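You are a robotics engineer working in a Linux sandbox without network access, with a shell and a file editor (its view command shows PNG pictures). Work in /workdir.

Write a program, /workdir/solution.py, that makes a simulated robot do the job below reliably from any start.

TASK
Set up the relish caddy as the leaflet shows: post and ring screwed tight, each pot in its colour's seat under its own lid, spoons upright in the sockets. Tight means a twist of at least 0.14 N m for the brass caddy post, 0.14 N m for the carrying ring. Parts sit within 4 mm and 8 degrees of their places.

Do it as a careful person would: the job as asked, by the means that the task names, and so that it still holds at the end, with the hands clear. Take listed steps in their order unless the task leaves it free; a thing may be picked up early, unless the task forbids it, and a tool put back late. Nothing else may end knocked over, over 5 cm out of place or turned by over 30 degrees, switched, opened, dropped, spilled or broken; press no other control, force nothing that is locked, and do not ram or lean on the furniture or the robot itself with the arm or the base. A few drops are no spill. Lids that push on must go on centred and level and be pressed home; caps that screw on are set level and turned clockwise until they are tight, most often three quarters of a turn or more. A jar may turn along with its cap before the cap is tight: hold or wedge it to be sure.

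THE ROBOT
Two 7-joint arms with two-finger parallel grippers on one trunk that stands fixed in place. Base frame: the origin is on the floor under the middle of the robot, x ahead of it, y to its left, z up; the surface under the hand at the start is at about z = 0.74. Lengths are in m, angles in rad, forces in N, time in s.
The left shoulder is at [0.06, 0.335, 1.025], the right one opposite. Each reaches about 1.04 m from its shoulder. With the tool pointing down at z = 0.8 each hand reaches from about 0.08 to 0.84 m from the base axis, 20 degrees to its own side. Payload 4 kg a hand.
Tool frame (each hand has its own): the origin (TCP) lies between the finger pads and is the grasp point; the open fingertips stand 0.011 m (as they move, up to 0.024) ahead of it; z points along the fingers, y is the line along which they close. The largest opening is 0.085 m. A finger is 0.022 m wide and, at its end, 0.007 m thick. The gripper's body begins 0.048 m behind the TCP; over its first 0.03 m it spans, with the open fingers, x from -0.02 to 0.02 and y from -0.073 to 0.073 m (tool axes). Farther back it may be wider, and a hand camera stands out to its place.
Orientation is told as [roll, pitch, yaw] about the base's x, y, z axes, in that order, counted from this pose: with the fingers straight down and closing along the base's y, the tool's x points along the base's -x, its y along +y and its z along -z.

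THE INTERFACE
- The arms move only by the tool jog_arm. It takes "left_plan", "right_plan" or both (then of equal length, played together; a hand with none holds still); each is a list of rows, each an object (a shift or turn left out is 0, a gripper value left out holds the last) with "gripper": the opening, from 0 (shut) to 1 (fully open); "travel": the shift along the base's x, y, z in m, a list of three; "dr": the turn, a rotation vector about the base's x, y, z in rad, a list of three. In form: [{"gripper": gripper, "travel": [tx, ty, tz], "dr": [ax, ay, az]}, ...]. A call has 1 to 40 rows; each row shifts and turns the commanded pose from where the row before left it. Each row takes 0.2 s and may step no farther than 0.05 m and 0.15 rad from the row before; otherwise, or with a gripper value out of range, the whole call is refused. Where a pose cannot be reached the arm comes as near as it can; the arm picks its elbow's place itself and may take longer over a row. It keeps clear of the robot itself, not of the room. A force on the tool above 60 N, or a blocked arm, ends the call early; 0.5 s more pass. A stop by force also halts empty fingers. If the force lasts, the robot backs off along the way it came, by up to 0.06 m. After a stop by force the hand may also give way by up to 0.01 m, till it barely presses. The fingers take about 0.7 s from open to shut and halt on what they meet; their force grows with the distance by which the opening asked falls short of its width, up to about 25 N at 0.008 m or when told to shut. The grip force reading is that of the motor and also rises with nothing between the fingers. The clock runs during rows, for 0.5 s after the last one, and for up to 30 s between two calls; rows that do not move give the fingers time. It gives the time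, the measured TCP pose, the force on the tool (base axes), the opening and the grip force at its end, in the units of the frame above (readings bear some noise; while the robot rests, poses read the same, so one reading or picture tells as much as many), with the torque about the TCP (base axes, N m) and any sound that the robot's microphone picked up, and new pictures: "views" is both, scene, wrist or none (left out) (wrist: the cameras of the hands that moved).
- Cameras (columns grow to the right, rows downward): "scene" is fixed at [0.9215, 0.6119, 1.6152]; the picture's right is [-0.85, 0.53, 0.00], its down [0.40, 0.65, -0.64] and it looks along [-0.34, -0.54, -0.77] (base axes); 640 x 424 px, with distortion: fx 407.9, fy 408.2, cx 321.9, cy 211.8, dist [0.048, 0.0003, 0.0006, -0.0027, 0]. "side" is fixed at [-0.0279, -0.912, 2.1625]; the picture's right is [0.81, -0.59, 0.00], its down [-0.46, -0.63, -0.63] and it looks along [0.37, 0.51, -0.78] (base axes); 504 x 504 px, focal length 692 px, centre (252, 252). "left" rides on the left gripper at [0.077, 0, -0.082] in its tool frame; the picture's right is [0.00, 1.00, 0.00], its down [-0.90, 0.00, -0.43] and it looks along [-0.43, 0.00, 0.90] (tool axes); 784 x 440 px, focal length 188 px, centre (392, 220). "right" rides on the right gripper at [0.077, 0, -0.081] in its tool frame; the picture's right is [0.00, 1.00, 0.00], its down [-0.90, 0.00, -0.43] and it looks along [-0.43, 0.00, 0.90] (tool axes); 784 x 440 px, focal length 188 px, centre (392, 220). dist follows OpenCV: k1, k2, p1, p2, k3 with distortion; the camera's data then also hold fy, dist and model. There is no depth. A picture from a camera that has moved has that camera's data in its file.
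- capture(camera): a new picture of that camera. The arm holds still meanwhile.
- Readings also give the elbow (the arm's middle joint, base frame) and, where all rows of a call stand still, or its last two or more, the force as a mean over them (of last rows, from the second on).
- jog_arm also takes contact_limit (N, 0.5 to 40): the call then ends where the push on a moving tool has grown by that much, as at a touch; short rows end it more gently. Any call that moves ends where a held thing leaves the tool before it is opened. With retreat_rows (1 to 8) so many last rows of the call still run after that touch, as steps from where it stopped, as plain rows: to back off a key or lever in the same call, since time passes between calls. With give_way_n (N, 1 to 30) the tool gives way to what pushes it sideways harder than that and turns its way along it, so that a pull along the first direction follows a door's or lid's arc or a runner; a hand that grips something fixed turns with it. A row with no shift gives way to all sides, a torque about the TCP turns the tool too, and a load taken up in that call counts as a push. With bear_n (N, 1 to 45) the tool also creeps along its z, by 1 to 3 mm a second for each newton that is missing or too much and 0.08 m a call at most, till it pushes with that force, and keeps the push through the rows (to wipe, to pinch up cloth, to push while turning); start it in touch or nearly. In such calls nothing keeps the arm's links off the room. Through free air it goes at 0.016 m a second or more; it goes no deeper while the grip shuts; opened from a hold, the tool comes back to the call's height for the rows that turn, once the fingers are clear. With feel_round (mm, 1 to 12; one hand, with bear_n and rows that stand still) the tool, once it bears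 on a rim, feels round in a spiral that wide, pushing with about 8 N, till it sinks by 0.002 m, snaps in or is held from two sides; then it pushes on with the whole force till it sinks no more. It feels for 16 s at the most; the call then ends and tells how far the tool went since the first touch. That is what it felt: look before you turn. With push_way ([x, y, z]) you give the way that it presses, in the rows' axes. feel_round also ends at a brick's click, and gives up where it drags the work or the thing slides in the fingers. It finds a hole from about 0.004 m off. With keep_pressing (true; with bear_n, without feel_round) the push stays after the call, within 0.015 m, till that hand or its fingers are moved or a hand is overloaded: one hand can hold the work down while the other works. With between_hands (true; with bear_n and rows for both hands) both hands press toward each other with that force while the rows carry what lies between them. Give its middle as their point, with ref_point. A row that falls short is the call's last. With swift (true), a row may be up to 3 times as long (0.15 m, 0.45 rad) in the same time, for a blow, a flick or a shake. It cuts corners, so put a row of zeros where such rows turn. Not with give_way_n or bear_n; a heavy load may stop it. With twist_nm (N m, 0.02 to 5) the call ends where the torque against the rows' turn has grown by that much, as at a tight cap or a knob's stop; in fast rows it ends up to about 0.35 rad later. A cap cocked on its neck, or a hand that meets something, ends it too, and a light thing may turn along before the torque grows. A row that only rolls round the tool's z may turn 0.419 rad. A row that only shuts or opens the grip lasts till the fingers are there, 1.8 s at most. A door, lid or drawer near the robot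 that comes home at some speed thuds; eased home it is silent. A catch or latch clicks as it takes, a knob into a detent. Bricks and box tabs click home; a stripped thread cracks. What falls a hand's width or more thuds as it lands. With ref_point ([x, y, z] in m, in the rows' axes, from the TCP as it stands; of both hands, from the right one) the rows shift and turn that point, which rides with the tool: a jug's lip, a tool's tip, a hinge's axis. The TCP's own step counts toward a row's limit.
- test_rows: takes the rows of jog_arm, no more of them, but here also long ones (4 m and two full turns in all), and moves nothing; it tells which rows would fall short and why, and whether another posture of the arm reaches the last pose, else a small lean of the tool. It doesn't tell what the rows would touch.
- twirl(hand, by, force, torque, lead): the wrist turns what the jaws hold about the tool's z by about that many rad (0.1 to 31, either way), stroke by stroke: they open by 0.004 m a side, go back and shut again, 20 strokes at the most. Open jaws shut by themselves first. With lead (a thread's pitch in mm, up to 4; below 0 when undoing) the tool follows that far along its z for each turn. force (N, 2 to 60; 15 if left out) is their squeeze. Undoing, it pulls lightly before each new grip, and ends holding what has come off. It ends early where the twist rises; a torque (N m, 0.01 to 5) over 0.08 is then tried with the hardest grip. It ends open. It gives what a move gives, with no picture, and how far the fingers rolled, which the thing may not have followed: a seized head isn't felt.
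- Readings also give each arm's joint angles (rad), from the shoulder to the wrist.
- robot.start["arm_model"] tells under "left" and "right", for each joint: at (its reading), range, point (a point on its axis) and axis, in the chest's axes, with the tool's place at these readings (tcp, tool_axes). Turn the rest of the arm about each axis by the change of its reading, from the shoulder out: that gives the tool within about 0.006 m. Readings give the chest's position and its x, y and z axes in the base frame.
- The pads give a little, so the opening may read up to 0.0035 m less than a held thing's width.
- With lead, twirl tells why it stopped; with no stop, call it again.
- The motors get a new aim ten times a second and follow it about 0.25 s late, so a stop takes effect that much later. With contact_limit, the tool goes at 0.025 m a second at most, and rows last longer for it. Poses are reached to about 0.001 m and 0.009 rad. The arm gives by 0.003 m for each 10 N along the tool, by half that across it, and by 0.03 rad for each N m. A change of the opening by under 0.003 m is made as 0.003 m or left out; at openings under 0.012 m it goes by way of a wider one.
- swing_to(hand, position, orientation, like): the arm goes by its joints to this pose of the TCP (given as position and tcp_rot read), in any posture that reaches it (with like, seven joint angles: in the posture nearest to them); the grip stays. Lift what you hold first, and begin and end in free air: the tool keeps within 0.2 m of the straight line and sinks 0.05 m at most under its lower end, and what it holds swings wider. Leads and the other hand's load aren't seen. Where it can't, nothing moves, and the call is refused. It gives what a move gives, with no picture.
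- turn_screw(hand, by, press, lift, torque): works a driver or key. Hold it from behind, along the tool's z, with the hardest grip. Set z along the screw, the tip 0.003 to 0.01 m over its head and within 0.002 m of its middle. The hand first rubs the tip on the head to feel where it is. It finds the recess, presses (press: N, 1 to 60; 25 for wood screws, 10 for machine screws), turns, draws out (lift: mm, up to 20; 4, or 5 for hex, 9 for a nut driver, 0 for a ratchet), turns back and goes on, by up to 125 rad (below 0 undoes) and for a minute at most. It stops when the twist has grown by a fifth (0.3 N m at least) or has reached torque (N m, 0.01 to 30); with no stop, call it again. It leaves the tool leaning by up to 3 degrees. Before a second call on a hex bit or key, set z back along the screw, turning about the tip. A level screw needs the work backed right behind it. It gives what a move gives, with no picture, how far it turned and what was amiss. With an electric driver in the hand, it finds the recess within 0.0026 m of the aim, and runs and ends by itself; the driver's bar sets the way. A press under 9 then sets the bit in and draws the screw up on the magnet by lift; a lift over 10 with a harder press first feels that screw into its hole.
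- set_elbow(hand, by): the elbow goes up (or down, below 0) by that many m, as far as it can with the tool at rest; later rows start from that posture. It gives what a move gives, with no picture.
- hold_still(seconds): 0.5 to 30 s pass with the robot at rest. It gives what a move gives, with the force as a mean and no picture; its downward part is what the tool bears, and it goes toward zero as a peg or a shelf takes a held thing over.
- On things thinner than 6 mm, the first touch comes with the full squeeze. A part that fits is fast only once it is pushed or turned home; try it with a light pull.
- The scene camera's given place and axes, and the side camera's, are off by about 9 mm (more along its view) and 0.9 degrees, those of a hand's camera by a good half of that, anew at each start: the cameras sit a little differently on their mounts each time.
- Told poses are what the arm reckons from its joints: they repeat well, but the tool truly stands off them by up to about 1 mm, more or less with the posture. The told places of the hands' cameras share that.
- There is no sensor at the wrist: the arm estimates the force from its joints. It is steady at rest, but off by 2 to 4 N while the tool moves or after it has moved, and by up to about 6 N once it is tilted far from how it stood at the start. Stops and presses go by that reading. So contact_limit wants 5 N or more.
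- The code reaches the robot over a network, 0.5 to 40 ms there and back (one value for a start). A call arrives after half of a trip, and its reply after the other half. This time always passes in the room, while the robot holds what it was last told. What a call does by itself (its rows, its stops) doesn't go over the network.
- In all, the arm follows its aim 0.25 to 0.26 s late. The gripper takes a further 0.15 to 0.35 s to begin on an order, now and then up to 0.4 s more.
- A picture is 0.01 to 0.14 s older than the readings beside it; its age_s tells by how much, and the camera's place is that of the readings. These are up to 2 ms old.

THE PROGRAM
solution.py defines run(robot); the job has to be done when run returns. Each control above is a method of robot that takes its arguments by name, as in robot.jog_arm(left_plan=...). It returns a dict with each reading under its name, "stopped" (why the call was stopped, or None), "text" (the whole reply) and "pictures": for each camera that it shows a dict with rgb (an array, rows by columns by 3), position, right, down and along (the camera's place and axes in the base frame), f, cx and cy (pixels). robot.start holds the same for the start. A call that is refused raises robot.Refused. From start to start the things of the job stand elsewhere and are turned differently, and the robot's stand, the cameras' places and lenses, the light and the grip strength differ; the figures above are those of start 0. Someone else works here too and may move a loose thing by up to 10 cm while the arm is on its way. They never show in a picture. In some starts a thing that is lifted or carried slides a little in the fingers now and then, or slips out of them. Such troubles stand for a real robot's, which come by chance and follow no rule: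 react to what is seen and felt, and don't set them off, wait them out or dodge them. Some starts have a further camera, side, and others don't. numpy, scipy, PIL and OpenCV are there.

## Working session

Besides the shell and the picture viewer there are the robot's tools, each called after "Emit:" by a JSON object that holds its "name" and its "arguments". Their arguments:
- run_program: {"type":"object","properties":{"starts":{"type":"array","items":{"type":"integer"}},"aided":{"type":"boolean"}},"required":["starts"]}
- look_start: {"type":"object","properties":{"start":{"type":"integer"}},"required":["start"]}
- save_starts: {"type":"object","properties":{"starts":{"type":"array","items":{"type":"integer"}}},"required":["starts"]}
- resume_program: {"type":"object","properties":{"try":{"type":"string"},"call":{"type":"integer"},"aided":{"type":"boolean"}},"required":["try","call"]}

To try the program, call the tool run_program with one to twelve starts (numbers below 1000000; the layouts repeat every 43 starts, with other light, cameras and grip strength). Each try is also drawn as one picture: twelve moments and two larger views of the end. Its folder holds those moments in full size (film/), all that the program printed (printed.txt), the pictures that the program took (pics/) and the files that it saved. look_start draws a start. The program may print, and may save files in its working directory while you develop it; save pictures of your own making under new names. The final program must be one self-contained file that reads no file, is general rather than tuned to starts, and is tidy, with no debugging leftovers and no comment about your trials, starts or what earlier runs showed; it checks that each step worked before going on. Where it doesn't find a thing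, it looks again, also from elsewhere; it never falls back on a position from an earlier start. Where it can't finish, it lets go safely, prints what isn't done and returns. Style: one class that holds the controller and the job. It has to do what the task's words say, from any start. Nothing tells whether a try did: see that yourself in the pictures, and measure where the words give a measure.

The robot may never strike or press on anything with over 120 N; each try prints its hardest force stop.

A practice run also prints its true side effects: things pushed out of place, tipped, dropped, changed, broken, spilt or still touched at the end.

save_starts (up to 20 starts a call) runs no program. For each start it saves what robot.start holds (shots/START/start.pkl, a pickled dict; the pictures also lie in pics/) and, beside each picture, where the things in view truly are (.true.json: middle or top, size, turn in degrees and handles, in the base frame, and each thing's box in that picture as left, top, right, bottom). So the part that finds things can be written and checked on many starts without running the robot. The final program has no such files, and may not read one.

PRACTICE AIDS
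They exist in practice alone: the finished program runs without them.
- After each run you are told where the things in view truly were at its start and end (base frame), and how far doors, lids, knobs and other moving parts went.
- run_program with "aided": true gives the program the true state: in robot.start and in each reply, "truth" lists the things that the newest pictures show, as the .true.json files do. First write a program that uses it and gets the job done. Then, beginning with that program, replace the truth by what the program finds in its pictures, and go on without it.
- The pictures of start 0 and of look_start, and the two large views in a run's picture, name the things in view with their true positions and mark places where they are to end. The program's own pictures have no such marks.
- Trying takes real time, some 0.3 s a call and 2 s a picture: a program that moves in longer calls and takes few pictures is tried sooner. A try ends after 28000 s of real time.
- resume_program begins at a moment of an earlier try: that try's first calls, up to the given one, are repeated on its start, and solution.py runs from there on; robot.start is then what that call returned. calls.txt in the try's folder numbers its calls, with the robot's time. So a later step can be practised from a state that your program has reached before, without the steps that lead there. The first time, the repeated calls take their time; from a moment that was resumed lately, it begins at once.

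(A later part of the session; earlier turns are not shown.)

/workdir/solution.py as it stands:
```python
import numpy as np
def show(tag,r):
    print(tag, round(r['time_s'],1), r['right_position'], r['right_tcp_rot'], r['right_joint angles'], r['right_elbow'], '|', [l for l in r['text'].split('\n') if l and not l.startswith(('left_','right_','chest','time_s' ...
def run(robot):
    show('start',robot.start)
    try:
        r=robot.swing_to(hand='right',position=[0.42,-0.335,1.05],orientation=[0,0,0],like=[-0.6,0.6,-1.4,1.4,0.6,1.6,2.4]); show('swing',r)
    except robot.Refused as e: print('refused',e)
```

```bash
cd /workdir; wc -l tmp/job.py tmp/vis.py tmp/devblock.py tmp/build.py; cat tmp/build.py; sed -n 1,420p tmp/job.py
```

```text
 1022 tmp/job.py
  452 tmp/vis.py
  126 tmp/devblock.py
   16 tmp/build.py
 1616 total
"""build.py [dev] [drop=pot,lid] [quick] [from=RUNDIR:CALL]"""
import sys
d='/workdir/tmp/'
s=open(d+'vis.py').read().rstrip()+'\n\n\n'+open(d+'job.py').read()
open(d+'clean.py','w').write(s)
A=dict((a.split('=')+[''])[:2] for a in sys.argv[1:])
if 'dev' in A:
    names=[n for n in 'pick set_in screw find_again present confirm settle_foot gather put_down inspect look_round'.split() if 'def %s('%n in s]
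    state=None
    if 'from' in A:
        import pickle,base64
        run,call=A['from'].split(':')
        st=pickle.load(open('/workdir/runs/%s/states.pkl'%run,'rb')); n=max(k for k in st if k<=int(call)); print('resume at call',n)
        state=(n,base64.b64encode(st[n]).decode())
    s+='\nUNTIL=%r'%A.get('until')+'\nSTATE=%r\nTRACED=%r\nDROP=%r\nQUICK=%r'%(state,names,[k for k in A.get('drop','').split(',') if k],'quick' in A)+open(d+'devblock.py').read()
open('/workdir/solution.py','w').write(s)
SHOULDER = {'left': np.array([0.06, 0.335, 1.025]), 'right': np.array([0.06, -0.335, 1.025])}
SIDE = {'left': 1, 'right': -1}
OTHER = {'left': 'right', 'right': 'left'}
ELBOW_UP = {'left': [0.0, 0.6, -0.6, 1.3, 0.3, 1.4, 2.5], 'right': [-0.6, 0.6, -1.4, 1.4, 0.6, 1.6, 2.4]}
LEAST_YAW = {'left': -45, 'right': -285}
REST = {'left': [0.52, 0.52, 0.98], 'right': [0.52, -0.27, 0.98]}
STATIONS = {'left': [(0.66, 0.22), (0.66, 0.48), (0.60, 0.02), (0.54, 0.34), (0.54, 0.60), (0.50, 0.14)],
            'right': [(0.66, -0.34), (0.64, -0.10), (0.56, 0.08), (0.54, -0.22), (0.60, -0.50), (0.50, -0.02)]}
SPARE_SPOTS = [np.array([0.41, y, TABLE]) for y in (-0.1, 0.05, 0.2)]
WRIST, ARM_FOLDED, ARM_STRETCHED = 0.3095, 0.28, 0.728
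NUDGES = [(0, 0), (0, 0), (1.3, 0), (-1.3, 0), (0, 1.3), (0, -1.3), (0, 0), (2.2, 1.2), (-2.2, -1.2)]
PITCH, THREAD_TURNS, TWIST = 0.001, 4, 0.22


def kind(hand, tilt, period, least, pitches, girths=(), **lengths):
    """How a sort of part is handled; lengths in mm, angles in degrees.

    tilt: lean of the tool; period: turn after which the part looks the same (0: any); least: the support at which
    it counts as seen; pitches: leans at which it may rest after a fall; girths: height, width and own axis (None:
    any across) of the holds on it when it lies, the handiest first; top: its height; seat: height of its base over
    the table when set in; lead: the way it goes down into its place; grasp: height and width at which it is held
    when it stands; depth: how far the fingertips pass that spot; play: extra opening.
    """
    sort = Record(hand=hand, tilt=tilt, period=period, least=least, pitches=pitches,
                  girths=[(1e-3 * spot, 1e-3 * width, axis) for spot, width, axis in girths],
                  **{name: np.multiply(value, 1e-3) for name, value in lengths.items()})
    sort.spot, sort.width = sort.grasp
    return sort


FOOT = kind('left', 0, 0, 0.45, (0,), top=67, seat=0, lead=0, grasp=(44, 13), depth=12, play=24)
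TURNTABLE = kind('left', 0, 360, 0.36, (0, 10, 20, 30), top=35, seat=20, lead=47, grasp=(24, 28), depth=12, play=16)
POST = kind('left', 0, 0, 0.45, (0, 87, 75, 100), [(64.5, 26, None), (36, 10.4, None), (7, 20, None)],
            top=94, seat=60, lead=7, grasp=(64.5, 26), depth=14, play=16)
RING = kind('left', 0, 180, 0.45, (0, 96, 82, 110), [(34, 44, 0), (28, 55.7, 2)],
            top=56, seat=145, lead=5, grasp=(34, 5.5), depth=9, play=26)
POT = kind('right', 30, 0, 0.48, (0, 90, 15, 75, 105, 30, 60, 45, 180, 165, 120), [(32, 50, None), (27.5, 55, 2)],
           top=55, seat=28, lead=10, grasp=(38, 50), depth=13, play=13)
LID = kind('right', 30, 0, 0.48, (0, 15, 135, 30, 150, 120, 45, 180, 165, 60, 75, 90, 105), [(8, 49.5, None)],
           top=30, seat=76.5, lead=7, grasp=(25, 18), depth=5, play=16)
SPOON = kind('right', 40, 360, 0.36, (0, 90, 78, 102, 66), [(46, 6, None), (58, 6, None), (14, 6, None)],
             top=98, seat=28, lead=22, grasp=(46, 6), depth=8, play=28)
RACK = kind('right', 0, 360, 0.38, (0,), top=22, seat=0, lead=0, grasp=(0, 0), depth=0, play=0)


def attitude(yaw, tilt=0.0):
    """The tool's axes when it heads toward yaw and its fingers lean forward by tilt."""
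    return spin(yaw) @ turn([0, -np.radians(tilt), 0]) @ np.diag([-1.0, 1.0, -1.0])


def rotation_vector(R):
    return Rotation.from_matrix(R).as_rotvec()


def bearing(vector):
    return np.degrees(np.arctan2(vector[1], vector[0]))


def wrap(degrees, period=360):
    return (degrees + period / 2) % period - period / 2


def angle_between(a, b):
    return np.degrees(np.arctan2(np.linalg.norm(np.cross(a, b)), np.dot(a, b)))


def aligning(a, b):
    """The least rotation that takes the direction a to the direction b."""
    normal = np.cross(a, b)
    return turn(normal / max(np.linalg.norm(normal), 1e-9) * np.radians(angle_between(a, b)))


def at_height(p, z):
    return np.array([p[0], p[1], z])


def middle(part, sort=None):
    return part.p + (sort or part.kind).top / 2 * part.R[:, 2]


def yaw_of(hand, R):
    """The tool's heading, counted through the range that this hand's wrist can turn."""
    return (bearing(R[:, 1]) - 90 - LEAST_YAW[hand]) % 360 + LEAST_YAW[hand]


def within_reach(hand, p, R):
    arm = p - WRIST * R[:, 2] - SHOULDER[hand]
    roll = SIDE[hand] * (yaw_of(hand, R) - bearing(arm))
    return ARM_FOLDED < np.linalg.norm(arm) < ARM_STRETCHED and -25 < roll < 325


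def line(hand, start, end, step):
    """Poses from start to end, turning the way round that the wrist allows."""
    (p, R), (q, Q) = start, end
    first, last = yaw_of(hand, R), yaw_of(hand, Q)
    lean = rotation_vector(spin(-last) @ Q @ (spin(-first) @ R).T)
    angle = np.radians(abs(last - first)) + np.linalg.norm(lean)
    count = int(max(1, np.ceil(np.linalg.norm(q - p) / step), np.ceil(angle / 0.14)))
    return [(p + t * (q - p), spin(first + t * (last - first)) @ turn(t * lean) @ spin(-first) @ R)
            for t in np.arange(1, count + 1) / count]


def grasp_point(part, R, spot, width):
    """Where the TCP stands when a tool with these axes holds the part at the spot."""
    return part.p + spot * part.R[:, 2] - R[:, 2] * (reach_of_tips(width) - part.kind.depth)


def grasp_pose(part, yaw, tilt):
    R = attitude(yaw, tilt)
    return grasp_point(part, R, *part.kind.grasp), R


def resting_poses(part, pitch, level):
    """The part's poses at one lean, with its middle over the origin and its lowest point at the level."""
    sort, poses = part.kind, []
    headings = int(np.ceil(np.sin(np.radians(pitch)) * max(sort.top, 0.04) * np.pi / 0.006 + 1e-6))
    for heading in np.arange(headings) * 360 / headings:
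        spins = range(0, sort.period, 10 if sort is TURNTABLE else 30) if sort.period and pitch < 45 else [heading]
        for own in spins:
            R = spin(heading) @ turn([np.radians(pitch), 0, 0]) @ spin(own - heading)
            poses.append((at_height(-sort.top / 2 * R[:, 2], level - (part.shape.skin @ R[2]).min()), R))
    return poses


def tiling(centre, half, step):
    """Shifts within one tile, and the middles of the tiles that cover a rectangle."""
    tile = 23 * step
    xs, ys = (c + tile * (np.arange(n) - (n - 1) / 2) for c, n in zip(centre, np.ceil(2 * np.array(half) / tile)))
    return lattice(11 * step, step), [np.array([x, y, 0]) for x in xs for y in ys]


class RelishCaddy:
    """Assembles the caddy: the left hand builds the stand, the right hand loads it."""

    def __init__(self, robot):
        self.robot = robot
        self.now = robot.start
        self.aim = {hand: self.pose(hand) for hand in SHOULDER}
        self.mounts = {hand: Record(p=MOUNT_PLACE, R=MOUNT_AXES, margin=17) for hand in SHOULDER}
        self.load = {hand: None for hand in SHOULDER}
        self.tray_spots = {}
        self.failed_holds = []
        self.parts = []
        self.foot = self.add('foot', FOOT, foot_model())
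        self.turntable = self.add('turntable', TURNTABLE, turntable_model())
        self.post = self.add('post', POST, post_model())
        self.ring = self.add('ring', RING, ring_model())
        self.pots = [self.add(f'{colour} pot', POT, pot_model(colour)) for colour in COLOURS]
        self.lids = [self.add(f'{colour} lid', LID, lid_model(colour)) for colour in COLOURS]
        self.spoons = [self.add(f'spoon {k + 1}', SPOON, spoon_model(22.3)) for k in range(4)]
        self.rack = self.add('spoon rack', RACK, rack_model(RACK_HOLES))
        for k, (pot, lid) in enumerate(zip(self.pots, self.lids)):
            pot.berth = lid.berth = SEAT_RADIUS * way(45 + 90 * k)

    def add(self, name, sort, shape):
        part = Record(name=name, kind=sort, shape=shape, p=None, R=np.eye(3), berth=np.zeros(3),
                      fallen=False, mounted=False, tight=False, done=False)
        self.parts.append(part)
        return part

    def known(self, but=None):
        return [part for part in self.parts if part.p is not None and part is not but]

    # Moving

    def pose(self, hand):
        R = Rotation.from_euler('xyz', self.now[f'{hand}_tcp_rot']).as_matrix() @ attitude(0)
        return np.array(self.now[f'{hand}_position']), R

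    def opening(self, hand):
        return self.now[f'{hand}_opening']

    def holding(self, hand):
        return self.load[hand] is not None and self.opening(hand) > 0.002

    def note(self, hand, reply, follow_tool):
        """Takes in a reply. The record of the commanded pose is drawn toward the measured one."""
        self.now = reply
        (p, R), (q, Q) = self.aim[hand], self.pose(hand)
        share = 1.0 if follow_tool else 0.5
        self.aim[hand] = p + share * (q - p), turn(share * rotation_vector(Q @ R.T)) @ R
        load = self.load[hand]
        if load:
            load.part.p, load.part.R = q + Q @ load.p, Q @ load.R
            if 'left the tool' in reply['text']:
                self.load[hand] = None

    def follow(self, hand, poses, opening=None, **limits):
        """Runs through the poses, one row each. Tells whether the tool got to the end."""
        for first in range(0, len(poses), 40):
            rows, (p, R) = [], self.aim[hand]
            for q, Q in poses[first:first + 40]:
                shift, twist = np.round(q - p, 4), np.round(rotation_vector(Q @ R.T), 4)
                rows.append({'travel': shift.tolist(), 'dr': twist.tolist()})
                p, R = p + shift, turn(twist) @ R
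            if opening is not None:
                rows[0]['gripper'] = float(np.clip(opening / 0.085, 0, 1))
            reply = self.robot.jog_arm(**{f'{hand}_plan': rows}, **limits)
            self.aim[hand] = p, R
            short = bool(reply['stopped']) or np.linalg.norm(reply[f'{hand}_position'] - p) > 0.008
            self.note(hand, reply, short)
            if short:
                return False
        return True

    def move(self, hand, p, R=None, step=0.03, **options):
        end = np.array(p), self.aim[hand][1] if R is None else R
        return self.follow(hand, line(hand, self.aim[hand], end, step), **options)

    def shift(self, hand, by, **options):
        return self.move(hand, self.aim[hand][0] + by, **options)

    def grip(self, hand, opening):
        self.follow(hand, [self.aim[hand]], opening)

    def gap(self, points, spare=None):
        """The least distance of the points from the known parts, up to 0.05."""
        gaps = [0.05]
        for part in self.known(spare):
            near = points[np.linalg.norm(points - part.p, axis=1) < 0.15]
            if len(near):
                gaps.append(distance(near, part))
        return min(gaps)

    def swept(self, hand, poses, opening, slide=0.0):
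        """Points on the hand and on its load at the poses; the load may have slid down by so much."""
        local, load = hand_points(opening), self.load[hand]
        points = [p + local @ R.T for p, R in poses]
        if load:
            body = load.p + load.part.shape.skin @ load.R.T
            points += [p + body @ R.T - sag * UP for p, R in poses for sag in {0, slide / 2, slide}]
        return np.vstack(points)

    def clearance(self, hand, poses, opening, slide=0.0):
        load = self.load[hand]
        return self.gap(self.swept(hand, poses, opening, slide), load and load.part)

    def travel(self, hand, p, R, opening=None):
        """Goes up, across and down, as low as clears the parts, also if the load slides in the fingers."""
        self.raise_elbow(hand)
        (start, S), load = self.aim[hand], self.load[hand]
        wide = max(self.opening(hand), opening or 0)
        slide = min(0.03, load.part.kind.top - load.part.kind.spot + load.part.kind.depth) if load else 0
        for z in np.arange(max(start[2], p[2]), 1.1, 0.008):
            over, above = (at_height(start, z), S), (at_height(p, z), R)
            across = line(hand, over, above, 0.012)
            high = self.swept(hand, across, wide)[:, 2].min() > TRAY + 0.064
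            if high and self.clearance(hand, across, wide, slide) > 0.009:
                break
        poses = []
        for a, b in ((start, S), over), (over, above), (above, (np.array(p), R)):
            if np.linalg.norm(a[0] - b[0]) + np.abs(a[1] - b[1]).max() > 1e-4:
                poses += line(hand, a, b, 0.025 if load else 0.04) + [b]
        return self.follow(hand, poses, opening)

    def rest(self, hand):
        R = attitude(130 * SIDE[hand], -45)
        if np.linalg.norm(self.aim[hand][0] - REST[hand]) > 0.01:
            self.travel(hand, np.array(REST[hand]), R)

    def raise_elbow(self, hand):
        """Brings back an elbow that has swung in toward the other arm."""
        p, R = self.pose(hand)
        arm, elbow = p - WRIST * R[:, 2] - SHOULDER[hand], self.now[f'{hand}_elbow'] - SHOULDER[hand]
        if SIDE[hand] * np.cross(elbow, arm)[2] > 0.1 * np.linalg.norm(arm[:2]):
            self.note(hand, self.robot.set_elbow(hand=hand, by=0.3), False)

    def take_up_posture(self, hand):
        """Brings an arm whose wrist is wound the other way round into the usual posture."""
        if self.now[f'{hand}_joint angles'][6] < 0:
            place = (SHOULDER[hand] + [0.36, 0, 0.025]).tolist()
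            reply = self.robot.swing_to(hand=hand, position=place, orientation=[0, 0, 0], like=ELBOW_UP[hand])
            self.note(hand, reply, True)

    # Looking

    def look(self, hand):
        picture = self.robot.capture(camera=hand)['pictures'][hand]
        view = make_view(picture, self.pose(hand)[0], self.mounts[hand])
        blank_out_fingers(view, view.p, view.R, self.opening(hand), view.mount.margin)
        blank_out_fingers(view, *self.pose(OTHER[hand]), self.opening(OTHER[hand]), 3)
        return view

    def look_from(self, hand, p, R):
        """Takes a picture from the nearest pose that the empty hand can reach with room to spare."""
        p = np.array(p)
        for _ in range(120):
            arm = p - WRIST * R[:, 2] - SHOULDER[hand]
            if np.linalg.norm(arm) > ARM_STRETCHED:
                p[:2] -= 0.01 * arm[:2]
            elif self.clearance(hand, [(p, R)], 0) < 0.018 or p[2] < TRAY + 0.09:
                p[2] += 0.004
            else:
                break
        self.travel(hand, p, R, 0)
        return self.look(hand)

    def look_across(self, hand, point):
        """A view of a point from the hand's own side, with the camera above the fingers."""
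        for azimuth in SIDE[hand] * np.array([130, 115, 145, 100, 85]):
            R = attitude(azimuth, -45)
            p = point + 0.165 * way(azimuth) + 0.095 * UP - R @ MOUNT_PLACE
            if within_reach(hand, p, R):
                break
        return self.look_from(hand, p, R)

    def look_over(self, hand, point, height):
        """Two views down on a point."""
        yaw = bearing(point - SHOULDER[hand]) + 15 * SIDE[hand]
        tilt = 0 if within_reach(hand, at_height(point, TRAY + height + 0.05), attitude(yaw)) else 20
        ahead = 0.05 - 0.005 * tilt
        return [self.look_from(hand, at_height(point, TRAY + height) + spin(yaw) @ [ahead, side, 0], attitude(yaw, tilt))
                for side in (-0.055, 0.055)]

    def best_match(self, part, views, poses, shifts, slack, count, **options):
        """Fits the likeliest candidates to the views and gives the one that is best confirmed."""
        best = Record(score=Record(merit=0.0))
        cover, taken = (self.known(part), []) if part.mounted else ([], [other.p for other in self.known(part)])
        for guess in candidates(part.shape, views, poses, shifts, count, cover, taken):
            fit([guess], views, slack, self.surroundings(part, guess), **options)
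            guess.score = support(views, guess, self.surroundings(part, guess))
            if guess.score.merit > best.score.merit and (part.mounted or self.has_room(part, guess)):
                best = guess
        return best

    def surroundings(self, part, match):
        """Copies of the other parts as they stand if this one is at the match: the turntable takes the caddy along."""
        others = [Record(**vars(other)) for other in self.known(part)]
        if part is self.turntable and part.mounted:
            change = match.R @ part.R.T
            for other in others:
                if other.mounted:
                    other.p = match.p + change @ (other.p - part.p)
                    other.R = other.R if other.kind in (FOOT, POST, RING) else change @ other.R
        return others

    def has_room(self, part, match):
        """Whether a match for the part reaches into no other part, but for the end that is made to go into one."""
        body = part.shape.skin[part.shape.skin[:, 2] > part.kind.lead]
        apart = all(np.linalg.norm(match.p - other.p) > 0.01 for other in self.known(part))
        return apart and self.gap(match.p + body @ match.R.T, part) > -0.003

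    def adopt(self, part, match, strictness=1.0):
        """Takes over a match's pose if it is good enough."""
        if match.score.merit < strictness * part.kind.least:
            return False
        for other, moved in zip(self.known(part), self.surroundings(part, match)):
            other.p, other.R = moved.p, moved.R
        part.p, part.R = match.p, match.R
        return True

    def track(self, views, part, half=0.008):
        """Measures a part that stands about where it is thought to be."""
        turns = (-12, -8, -4, 0, 4, 8, 12) if part.kind.period else (0,)
        slack = [0.01, 0.01, 0, 0, 0, 0.2 * bool(part.kind.period)]
        poses = [(part.p, spin(angle) @ part.R) for angle in turns]
        return self.adopt(part, self.best_match(part, views, poses, lattice(half, 0.001), slack, 2))

    def still_there(self, part, view):
        """Tells whether a view shows the standing part where it is thought to be."""
        lean = 0.03 * (part.kind is SPOON)
        slack = [0.003, 0.003, 0, lean, lean, 0.2 * bool(part.kind.period)]
        match = self.best_match(part, [view], [(part.p, part.R)], lattice(0.003, 0.001), slack, 1)
        self.report(part, match)
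        return match.score.merit > 0.75 * part.kind.least and np.linalg.norm(match.p - part.p) < 0.006

    def report(self, part, match):
        pass

    def seek(self, views, part, centre, half, strictness=1.0):
        """Searches a rectangle for a part that stands upright."""
        shifts, tiles = tiling(centre, half, 0.003 if part.kind is TURNTABLE else 0.002)
        z = TABLE + part.kind.seat if part.mounted or part.kind is FOOT else TRAY
        turns = range(0, part.kind.period or 1, 4 if part.kind is RACK else 10 if part.kind is TURNTABLE else 30)
        poses = [(tile + z * UP, spin(angle)) for tile in tiles for angle in turns]
        slack = [0.01, 0.01, 0.005, 0, 0, 0.2 * bool(part.kind.period)]
        match = self.best_match(part, views, poses, shifts, slack, 8)
        if match.score.merit < part.kind.least:
            return False
        if views[0].mount.margin < 10:
            slack[2] = 0
            matches = [self.best_match(part, views, [(at_height(match.p, height), match.R)], lattice(0.01, 0.001), slack, 1)
                       for height in ([z] if part.mounted else [TABLE, TRAY])]
            match = max(matches, key=lambda found: found.score.merit)
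        else:
            match.p = at_height(match.p, z)
        return self.adopt(part, match, strictness)

    def seek_fallen(self, views, part, centre, half):
        """Searches a square for a part that rests in any attitude, on the table or on the caddy."""
        sort = part.kind
        shifts, tiles = tiling(centre, (half, half), 0.003 if sort is TURNTABLE else 0.002)
        slack = [0.01, 0.01, 0.008, 0.2, 0.2, 0.2]
        rests = [(0, TABLE + sort.seat)] + [(pitch, level) for count in (slice(2), slice(2, None))
                                            for level in (0.742, 0.755, 0.768) for pitch in sort.pitches[count]]
        best = Record(score=Record(merit=0.0))
        for pitch, level in rests:
            poses = [(tile + p, R) for p, R in resting_poses(part, pitch, level) for tile in tiles]
            match = self.best_match(part, views, poses, shifts, slack, 4, widths=(5, 4, 3, 2, 1.5, 1.5))
            if match.score.merit > best.score.merit and match.score.share > 0.5 and lowest(match) > TABLE - 0.004:
                best = match
            if best.score.merit > 0.68:
                break
        return self.adopt(part, best)

    def survey(self, hand, parts, views):
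        """Looks over this hand's side of the table, from more and more places, till the parts are found."""
        centre = 0.62, 0.30 if hand == 'left' else -0.16
        for count, place in enumerate(STATIONS[hand]):
            views.append(self.look_from(hand, [*place, 0.96], attitude(20 if hand == 'left' else -5)))
            if count:
                parts = [part for part in parts if not self.seek(views[-2:], part, centre, (0.21, 0.40))]
                if not parts:
                    return
        raise RuntimeError('could not find: ' + ', '.join(part.name for part in parts))

    def calibrate(self, hand, parts, views):
        """Finds how the camera truly sits on the hand, from views of the same parts at different headings."""
        mount, seeds = self.mounts[hand], []
        for view in views:
```

```bash
cd /workdir; sed -n 420,720p tmp/job.py
```

```text
        for view in views:
            seeds.append([])
            for part in parts:
                slack = [0.01, 0.01, 0.008, 0.02, 0.02, 0.1 * bool(part.kind.period)]
                seed = self.best_match(part, [view], [(part.p, part.R)], lattice(0.026, 0.002), slack, 1,
                                       widths=(5, 4, 3, 2, 1.5))
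                seeds[-1].append(seed if seed.score.merit > 0.45 and seed.score.share > 0.6 else None)
        if sum(any(row) for row in seeds) < len(views) - 1:
            return False
        fit(parts, views, [0.02, 0.02, 0, 0, 0, 0.1], parts, (2, 2, 2, 1.5, 1.5, 1.5),
            mount_slack=[0.006] * 3 + [0.01] * 3, seeds=seeds)
        mount.margin = 7
        return np.median([support(views, part, parts).edges for part in parts]) > 0.45

    def get_to_know(self, hand, parts, hub, poses):
        """Finds this hand's parts and calibrates its camera on them."""
        for _ in range(3):
            self.mounts[hand] = Record(p=MOUNT_PLACE, R=MOUNT_AXES, margin=17)
            views = []
            self.survey(hand, parts, views)
            centre = np.mean([part.p for part in hub], 0)
            views += [self.look_from(hand, centre + offset, attitude(yaw, tilt)) for offset, yaw, tilt in poses]
            if self.calibrate(hand, parts, views):
                centre = np.mean([part.p for part in hub], 0)
                self.tray_spots[hand] = [centre] + [centre + share * (part.p - centre) for share in (0.5, 0.9) for part in hub]
                return views
        raise RuntimeError(f'the {hand} camera could not be calibrated')

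    def find_spoons(self, views):
        """Finds the rack of spoons, which stands behind the pots."""
        rack, centre = self.rack, np.median([pot.p for pot in self.pots], 0)
        for side in (0.0, -0.08, 0.08):
            if self.seek(views, rack, centre[:2] + [0.08, 0], (0.045, 0.09)):
                rack.shape, rack.done = rack_model(), True
                for spoon, x in zip(self.spoons, RACK_HOLES):
                    spoon.p, spoon.R = rack.p + 1e-3 * x * rack.R[:, 0], rack.R
                return
            views = [self.look_from('right', centre + [0.07, side + y, 0.15], attitude(0, 30)) for y in (-0.06, 0.06)]
        raise RuntimeError('could not find the spoons')

    def find_again(self, part):
        """Finds a part that was moved or has fallen: round where it last was, then all over the table."""
        own, last = part.kind.hand, middle(part)
        places = [(own, last, 0.11), (own, last, 0.20)]
        places += [(hand, np.array([0.58, y, TRAY]), 0.20) for hand, ys in (('right', (0.0, -0.3)), ('left', (0.2, 0.5)))
                   for y in ys]
        for hand, centre, half in places:
            self.rest(OTHER[hand])
            part.p = part.p if part.mounted else None
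            views = self.look_over(hand, centre, half + 0.02)
            if part.mounted or part.kind is FOOT:
                if self.seek(views, part, centre[:2], (half, half)):
                    return
            elif self.seek_fallen(views, part, centre[:2], half):
                if np.linalg.norm((middle(part) - centre)[:2]) > 0.05 or half > 0.15:
                    centre, part.p = middle(part), None
                    if not self.seek_fallen(self.look_over(hand, centre, 0.12), part, centre[:2], 0.02):
                        continue
                self.classify(part)
                return
        raise RuntimeError(f'the {part.name} is lost')

    def classify(self, part):
        """Notes whether a part that was found sits in its place, stands level on the table or tray, or has fallen."""
        if part.kind is SPOON:
            part.berth = next((berth for berth in self.empty_sockets() if self.in_place(part, berth)), part.berth)
        level = TRAY if part.p[2] > (TABLE + TRAY) / 2 else TABLE
        part.mounted = self.carrier(part).mounted and self.in_place(part, part.berth)
        part.fallen = not part.mounted and (abs(part.p[2] - level) > 0.003 or angle_between(part.R[:, 2], UP) > 5)
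        if not part.fallen:
            part.p = self.place_of(part) if part.mounted else at_height(middle(part), level)
            part.R = aligning(part.R[:, 2], UP) @ part.R

    def check_neighbours(self, view, part):
        """Notices loose parts nearby that have been moved."""
        for other in self.known(part):
            loose = not other.mounted and not other.fallen and other.kind not in (SPOON, RACK)
            if loose and np.linalg.norm(other.p - part.p) < 0.2:
                score = support([view], other, self.known())
                if score.share > 0.7 and score.tint < 0.6:
                    self.seek([view], other, other.p[:2], (0.12, 0.12), 1.2)

    def measure_load(self, hand, views):
        """Measures how the held part sits between the fingers. Gives how far it has slid since the last measure."""
        load, (p, R) = self.load[hand], self.pose(hand)
        part, before = load.part, middle(load.part)
        pivot = p + reach_of_tips(self.opening(hand)) * R[:, 2]
        swings = [turn(np.radians(angle) * R[:, 1]) for angle in (0, -5, 5, -10, 10, -16, 16, -23, 23)]
        poses = [(pivot + swing @ (part.p - pivot), swing @ part.R) for swing in swings]
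        slack = [0.003, 0.001, 0.003, 0.004, 0.04, 0.05 * bool(part.kind.period)]
        slides = lattice(0.018, 0.001, R[:, 0], R[:, 2]) - 0.014 * UP
        kept = self.best_match(part, views, poses[:1], np.zeros((1, 3)), slack, 1, about=(p, R))
        slid = self.best_match(part, views, poses, slides, slack, 4, about=(p, R))
        moved = slid.score.merit > max(kept.score.merit + 0.04, part.kind.least)
        self.adopt(part, slid if moved else kept, 0.7)
        load.p, load.R = (part.p - p) @ R, R.T @ part.R
        return np.linalg.norm(middle(part) - before)

    # Taking and putting down

    def choose_grasp(self, part):
        """The heading and lean at which the hand can take a standing part with room to spare."""
        sort, hand = part.kind, part.kind.hand
        own = bearing(part.R[:, 0])
        if sort is RING:
            yaws = [(own - 30) % 180 + 30]
        elif sort is TURNTABLE:
            yaws = [(own - 15) % 90 + 15]
        elif hand == 'left':
            yaws = [30, 60, 90, 120, 150, 180]
        else:
            yaws = [0, 10, -10, 20, -20, 30, -30, 45, -45, 60, -60, -75, -90]
        options = []
        for tilt in (0, 15, 30) if sort is FOOT else (sort.tilt,):
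            for yaw in yaws:
                p, R = grasp_pose(part, yaw, tilt)
                if within_reach(hand, p + 0.02 * UP, R):
                    points = self.swept(hand, [(p + z * UP, R) for z in (0, 0.012, 0.025)], sort.width + sort.play)
                    options.append((min(self.gap(points, part), 0.004), -len(options), yaw, tilt))
        return max(options)[2:] if options and max(options)[0] > 0 else None

    def close_on(self, hand, part, width):
        """Shuts the fingers, and tells whether they hold the part by the expected width."""
        self.grip(hand, 0)
        if abs(self.opening(hand) - width) > 0.0035:
            return False
        p, R = self.pose(hand)
        spot = part.p + part.kind.spot * part.R[:, 2]
        self.load[hand] = Record(part=part, p=(part.p - p) @ R - [0, (spot - p) @ R[:, 1], 0], R=R.T @ part.R)
        part.mounted = False
        return True

    def pick(self, part):
        """Takes hold of a standing part, looking again above it and with the fingers round it."""
        sort, hand = part.kind, part.kind.hand
        hover = UP * (sort.top - sort.spot + sort.depth + 0.022)
        for _ in range(4):
            grasp = self.choose_grasp(part)
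            if grasp is None:
                return False
            planned, R = grasp_pose(part, *grasp)
            self.travel(hand, planned + hover, R, sort.width + sort.play)
            view = self.look(hand)
            if not self.track([view], part):
                if sort is SPOON or not self.seek([view], part, part.p[:2], (0.12, 0.12), 1.2):
                    return False
                continue
            self.check_neighbours(view, part)
            fresh = self.choose_grasp(part)
            if fresh is None or abs(fresh[0] - grasp[0]) > 8:
                continue
            p, R = grasp_pose(part, *fresh)
            if np.linalg.norm(p - planned) > 0.01:
                continue
            self.move(hand, p + hover - 0.01 * UP, R)
            if self.move(hand, p, R, 0.005, contact_limit=9) and self.still_there(part, self.look(hand)):
                if self.close_on(hand, part, sort.width):
                    return True
                self.grip(hand, sort.width + sort.play)
            self.shift(hand, hover, step=0.015)
        return False

    def lift(self, hand):
        """Raises what the hand has taken, and tells whether it stays firm between the fingers."""
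        part = self.load[hand].part
        self.shift(hand, 0.03 * UP, step=0.01)
        if part.kind is SPOON:
            part.shape = spoon_model()
        hidden_by_fingers = part.kind in (RING, SPOON)
        return self.holding(hand) and (hidden_by_fingers or self.measure_load(hand, [self.look(hand)]) < 0.009)

    def release(self, hand, part):
        """Opens the fingers and draws them back along their own line."""
        sort = part.kind
        self.load[hand] = None
        self.grip(hand, max(sort.width, self.opening(hand)) + sort.play)
        self.shift(hand, -self.aim[hand][1][:, 2] * (sort.top - sort.spot + sort.depth + 0.015), step=0.015)

    def holds(self, part, hand):
        """The ways in which a hand can reach a fallen part."""
        sort, axis = part.kind, part.R[:, 2]
        leaning = axis[2] > 0.7
        girths = [(*sort.grasp, 1 if sort is RING else None)] if leaning else sort.girths
        yaws = bearing(part.R[:, 0] if leaning else axis) + np.arange(0, 360, 10)
        for (rank, (spot, width, own)), yaw, tilt in product(enumerate(girths), yaws, (0, -15, 15, -30, 30, -45)):
            R = attitude(yaw, tilt)
            closing = R[:, 1] - (R[:, 1] @ axis) * axis if own is None else (R[:, 1] @ part.R[:, own]) * part.R[:, own]
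            if np.linalg.norm(closing) < 0.9 or tilt == 30 and not leaning:
                continue
            R = aligning(R[:, 1], closing) @ R
            p = grasp_point(part, R, spot, width)
            sunk = lowest(part) + 0.001 - (p + hand_points(width) @ R.T)[:, 2].min()
            p = p + max(sunk, 0) * UP
            if within_reach(hand, p + 0.03 * UP, R):
                yield Record(hand=hand, p=p, R=R, tilt=tilt, width=width, opening=width + min(sort.play, 0.016),
                             stands=rank == 0 and self.stands_up(part, hand, axis @ R),
                             grounded=sunk > 0 and (part.p + spot * axis)[2] < lowest(part) + 0.009)

    def cost_of(self, hold, part):
        """Favours holds with room to spare that can stand the part up and have not failed before."""
        p, R = hold.p, hold.R
        way_in = [(p - min(back, 0.045) * R[:, 2] + max(back - 0.045, 0) * UP, R) for back in np.arange(13) * 0.0075]
        gap = self.gap(self.swept(hold.hand, way_in, hold.opening))
        failures = sum(np.linalg.norm(p - old.p) < 0.015 and np.abs(R - old.R).max() < 0.3 for old in self.failed_holds)
        return (5e4 * max(0.0035 - gap, 0) + 300 * failures + 100 * (not hold.stands)
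                + 150 * (hold.hand != part.kind.hand) + 0.3 * abs(hold.tilt) + 1e3 * abs(R[2, 1]) * hold.width)

    @staticmethod
    def righting_tilt(axis):
        """The lean of the tool that stands a part upright, from the part's axis in the tool's frame."""
        return -np.degrees(np.arctan2(axis[0], -axis[2]))

    def stands_up(self, part, hand, axis):
        """Whether the hand can lean far enough to stand the part up; a lid falls upright from far over."""
        tilt = self.righting_tilt(axis)
        if part.kind is SPOON:
            return hand == SPOON.hand and part.berth.any() and 15 < tilt < 52
        return abs(tilt) < (105 if part.kind is LID else 52)

    def gather(self, part):
        """Takes up a fallen part and puts it down handier than it was; a spoon that can be righted is kept."""
        holds = [hold for hand in SHOULDER for hold in self.holds(part, hand)]
        if not holds:
            raise RuntimeError(f'the {part.name} is out of reach')
        hold = min(holds, key=lambda option: self.cost_of(option, part))
        hand, back = hold.hand, -0.045 * hold.R[:, 2]
        self.rest(OTHER[hand])
        self.travel(hand, hold.p + back, hold.R, hold.opening)
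        if self.move(hand, hold.p + back / 4, hold.R, 0.005, contact_limit=8):
            self.move(hand, hold.p - 0.004 * hold.grounded * UP, hold.R, 0.002, contact_limit=6)
        arrived = np.linalg.norm(self.pose(hand)[0] - hold.p) < 0.006
        if arrived and hold.grounded:
            self.shift(hand, 0.0015 * UP)
        if not (arrived and self.close_on(hand, part, hold.width)):
            self.failed_holds.append(hold)
            self.grip(hand, hold.opening)
            self.shift(hand, back, step=0.015)
            return
        part.fallen = False
        self.shift(hand, 0.03 * UP, step=0.01)
        if self.holding(hand) and not (part.kind is SPOON and hold.stands):
            self.put_down(hand, hold.stands)

    def put_down(self, hand, upright):
        """Sets the held part on a free spot, best on its tray: upright, or lying with its top toward its arm."""
        load, options = self.load[hand], []
        part, axis = load.part, load.R[:, 2]
        tilt = self.righting_tilt(axis)
        if upright:
            tilt = np.clip(tilt, -52, 52)
        else:
            tilt = np.clip(tilt - np.copysign(90, tilt), -50, 20) * (abs(axis[1]) < 0.5)
        spots = self.tray_spots[part.kind.hand] + SPARE_SPOTS
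        for spot, yaw in product(spots, range(0, 360, 15)):
            R = attitude(yaw, tilt)
            laid = Record(p=np.zeros(3), R=R @ load.R, shape=part.shape, kind=part.kind)
            p = at_height(spot - middle(laid), TRAY - lowest(laid)) - R @ load.p
            astray = abs(wrap(bearing(-R[:, 2] if upright else R @ axis) - bearing(SHOULDER[part.kind.hand] - spot)))
            if within_reach(hand, p + 0.04 * UP, R) and (upright or astray < 50):
                room = self.gap(at_height(spot, TRAY + 0.02)[None], part) - 0.2 * np.linalg.norm(spot - spots[0])
                gap = self.clearance(hand, [(p, R), (p - 0.04 * R[:, 2], R)], self.opening(hand) + part.kind.play)
                options.append((min(gap, 0.008) + 0.1 * room - 1e-5 * astray, -len(options), p, R))
        if not options:
            raise RuntimeError(f'there is no place to put the {part.name} down')
        p, R = max(options)[2:]
        self.travel(hand, p + 0.035 * UP, R)
        if self.holding(hand):
            self.move(hand, p - 0.008 * UP, R, 0.004, contact_limit=7)
        self.release(hand, part)

    # Setting in

    def carrier(self, part):
        """The part that this one goes on."""
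        if part.kind is LID:
            return self.pots[COLOURS.index(part.name.split()[0])]
        return self.foot if part is self.turntable else self.post if part is self.ring else self.turntable

    def place_of(self, part, berth=None):
        """Where the base of a part belongs, by the latest measure of what carries it."""
        base = self.carrier(part)
        offset = base.R @ (part.berth if berth is None else berth) if base is self.turntable else 0
        return at_height(base.p + offset, TABLE + part.kind.seat - PITCH * THREAD_TURNS * part.tight)

    def in_place(self, part, berth, match=None):
        """Whether the part, or a match for it, stands upright in its place."""
        match = match or part
        error = middle(match, part.kind) - self.place_of(part, berth) - part.kind.top / 2 * UP
        level = angle_between(match.R[:, 2], UP) < (8 if part.kind is SPOON else 5)
        return level and abs(error[2]) < 0.003 and np.linalg.norm(error[:2]) < 0.007

    def carrying_pose(self, hand, base, yaw):
        """The tool's pose at which the held part stands upright with its base at the given point."""
        load, R = self.load[hand], self.aim[hand][1]
        R = aligning(R @ load.R[:, 2], UP) @ R
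        R = spin(yaw - yaw_of(hand, R)) @ R
        return base - R @ load.p, R

    def heading_for(self, part):
        """The tool's heading while the part is set in; a threaded part leaves the wrist room to turn clockwise."""
        if part.kind in (POT, LID):
```

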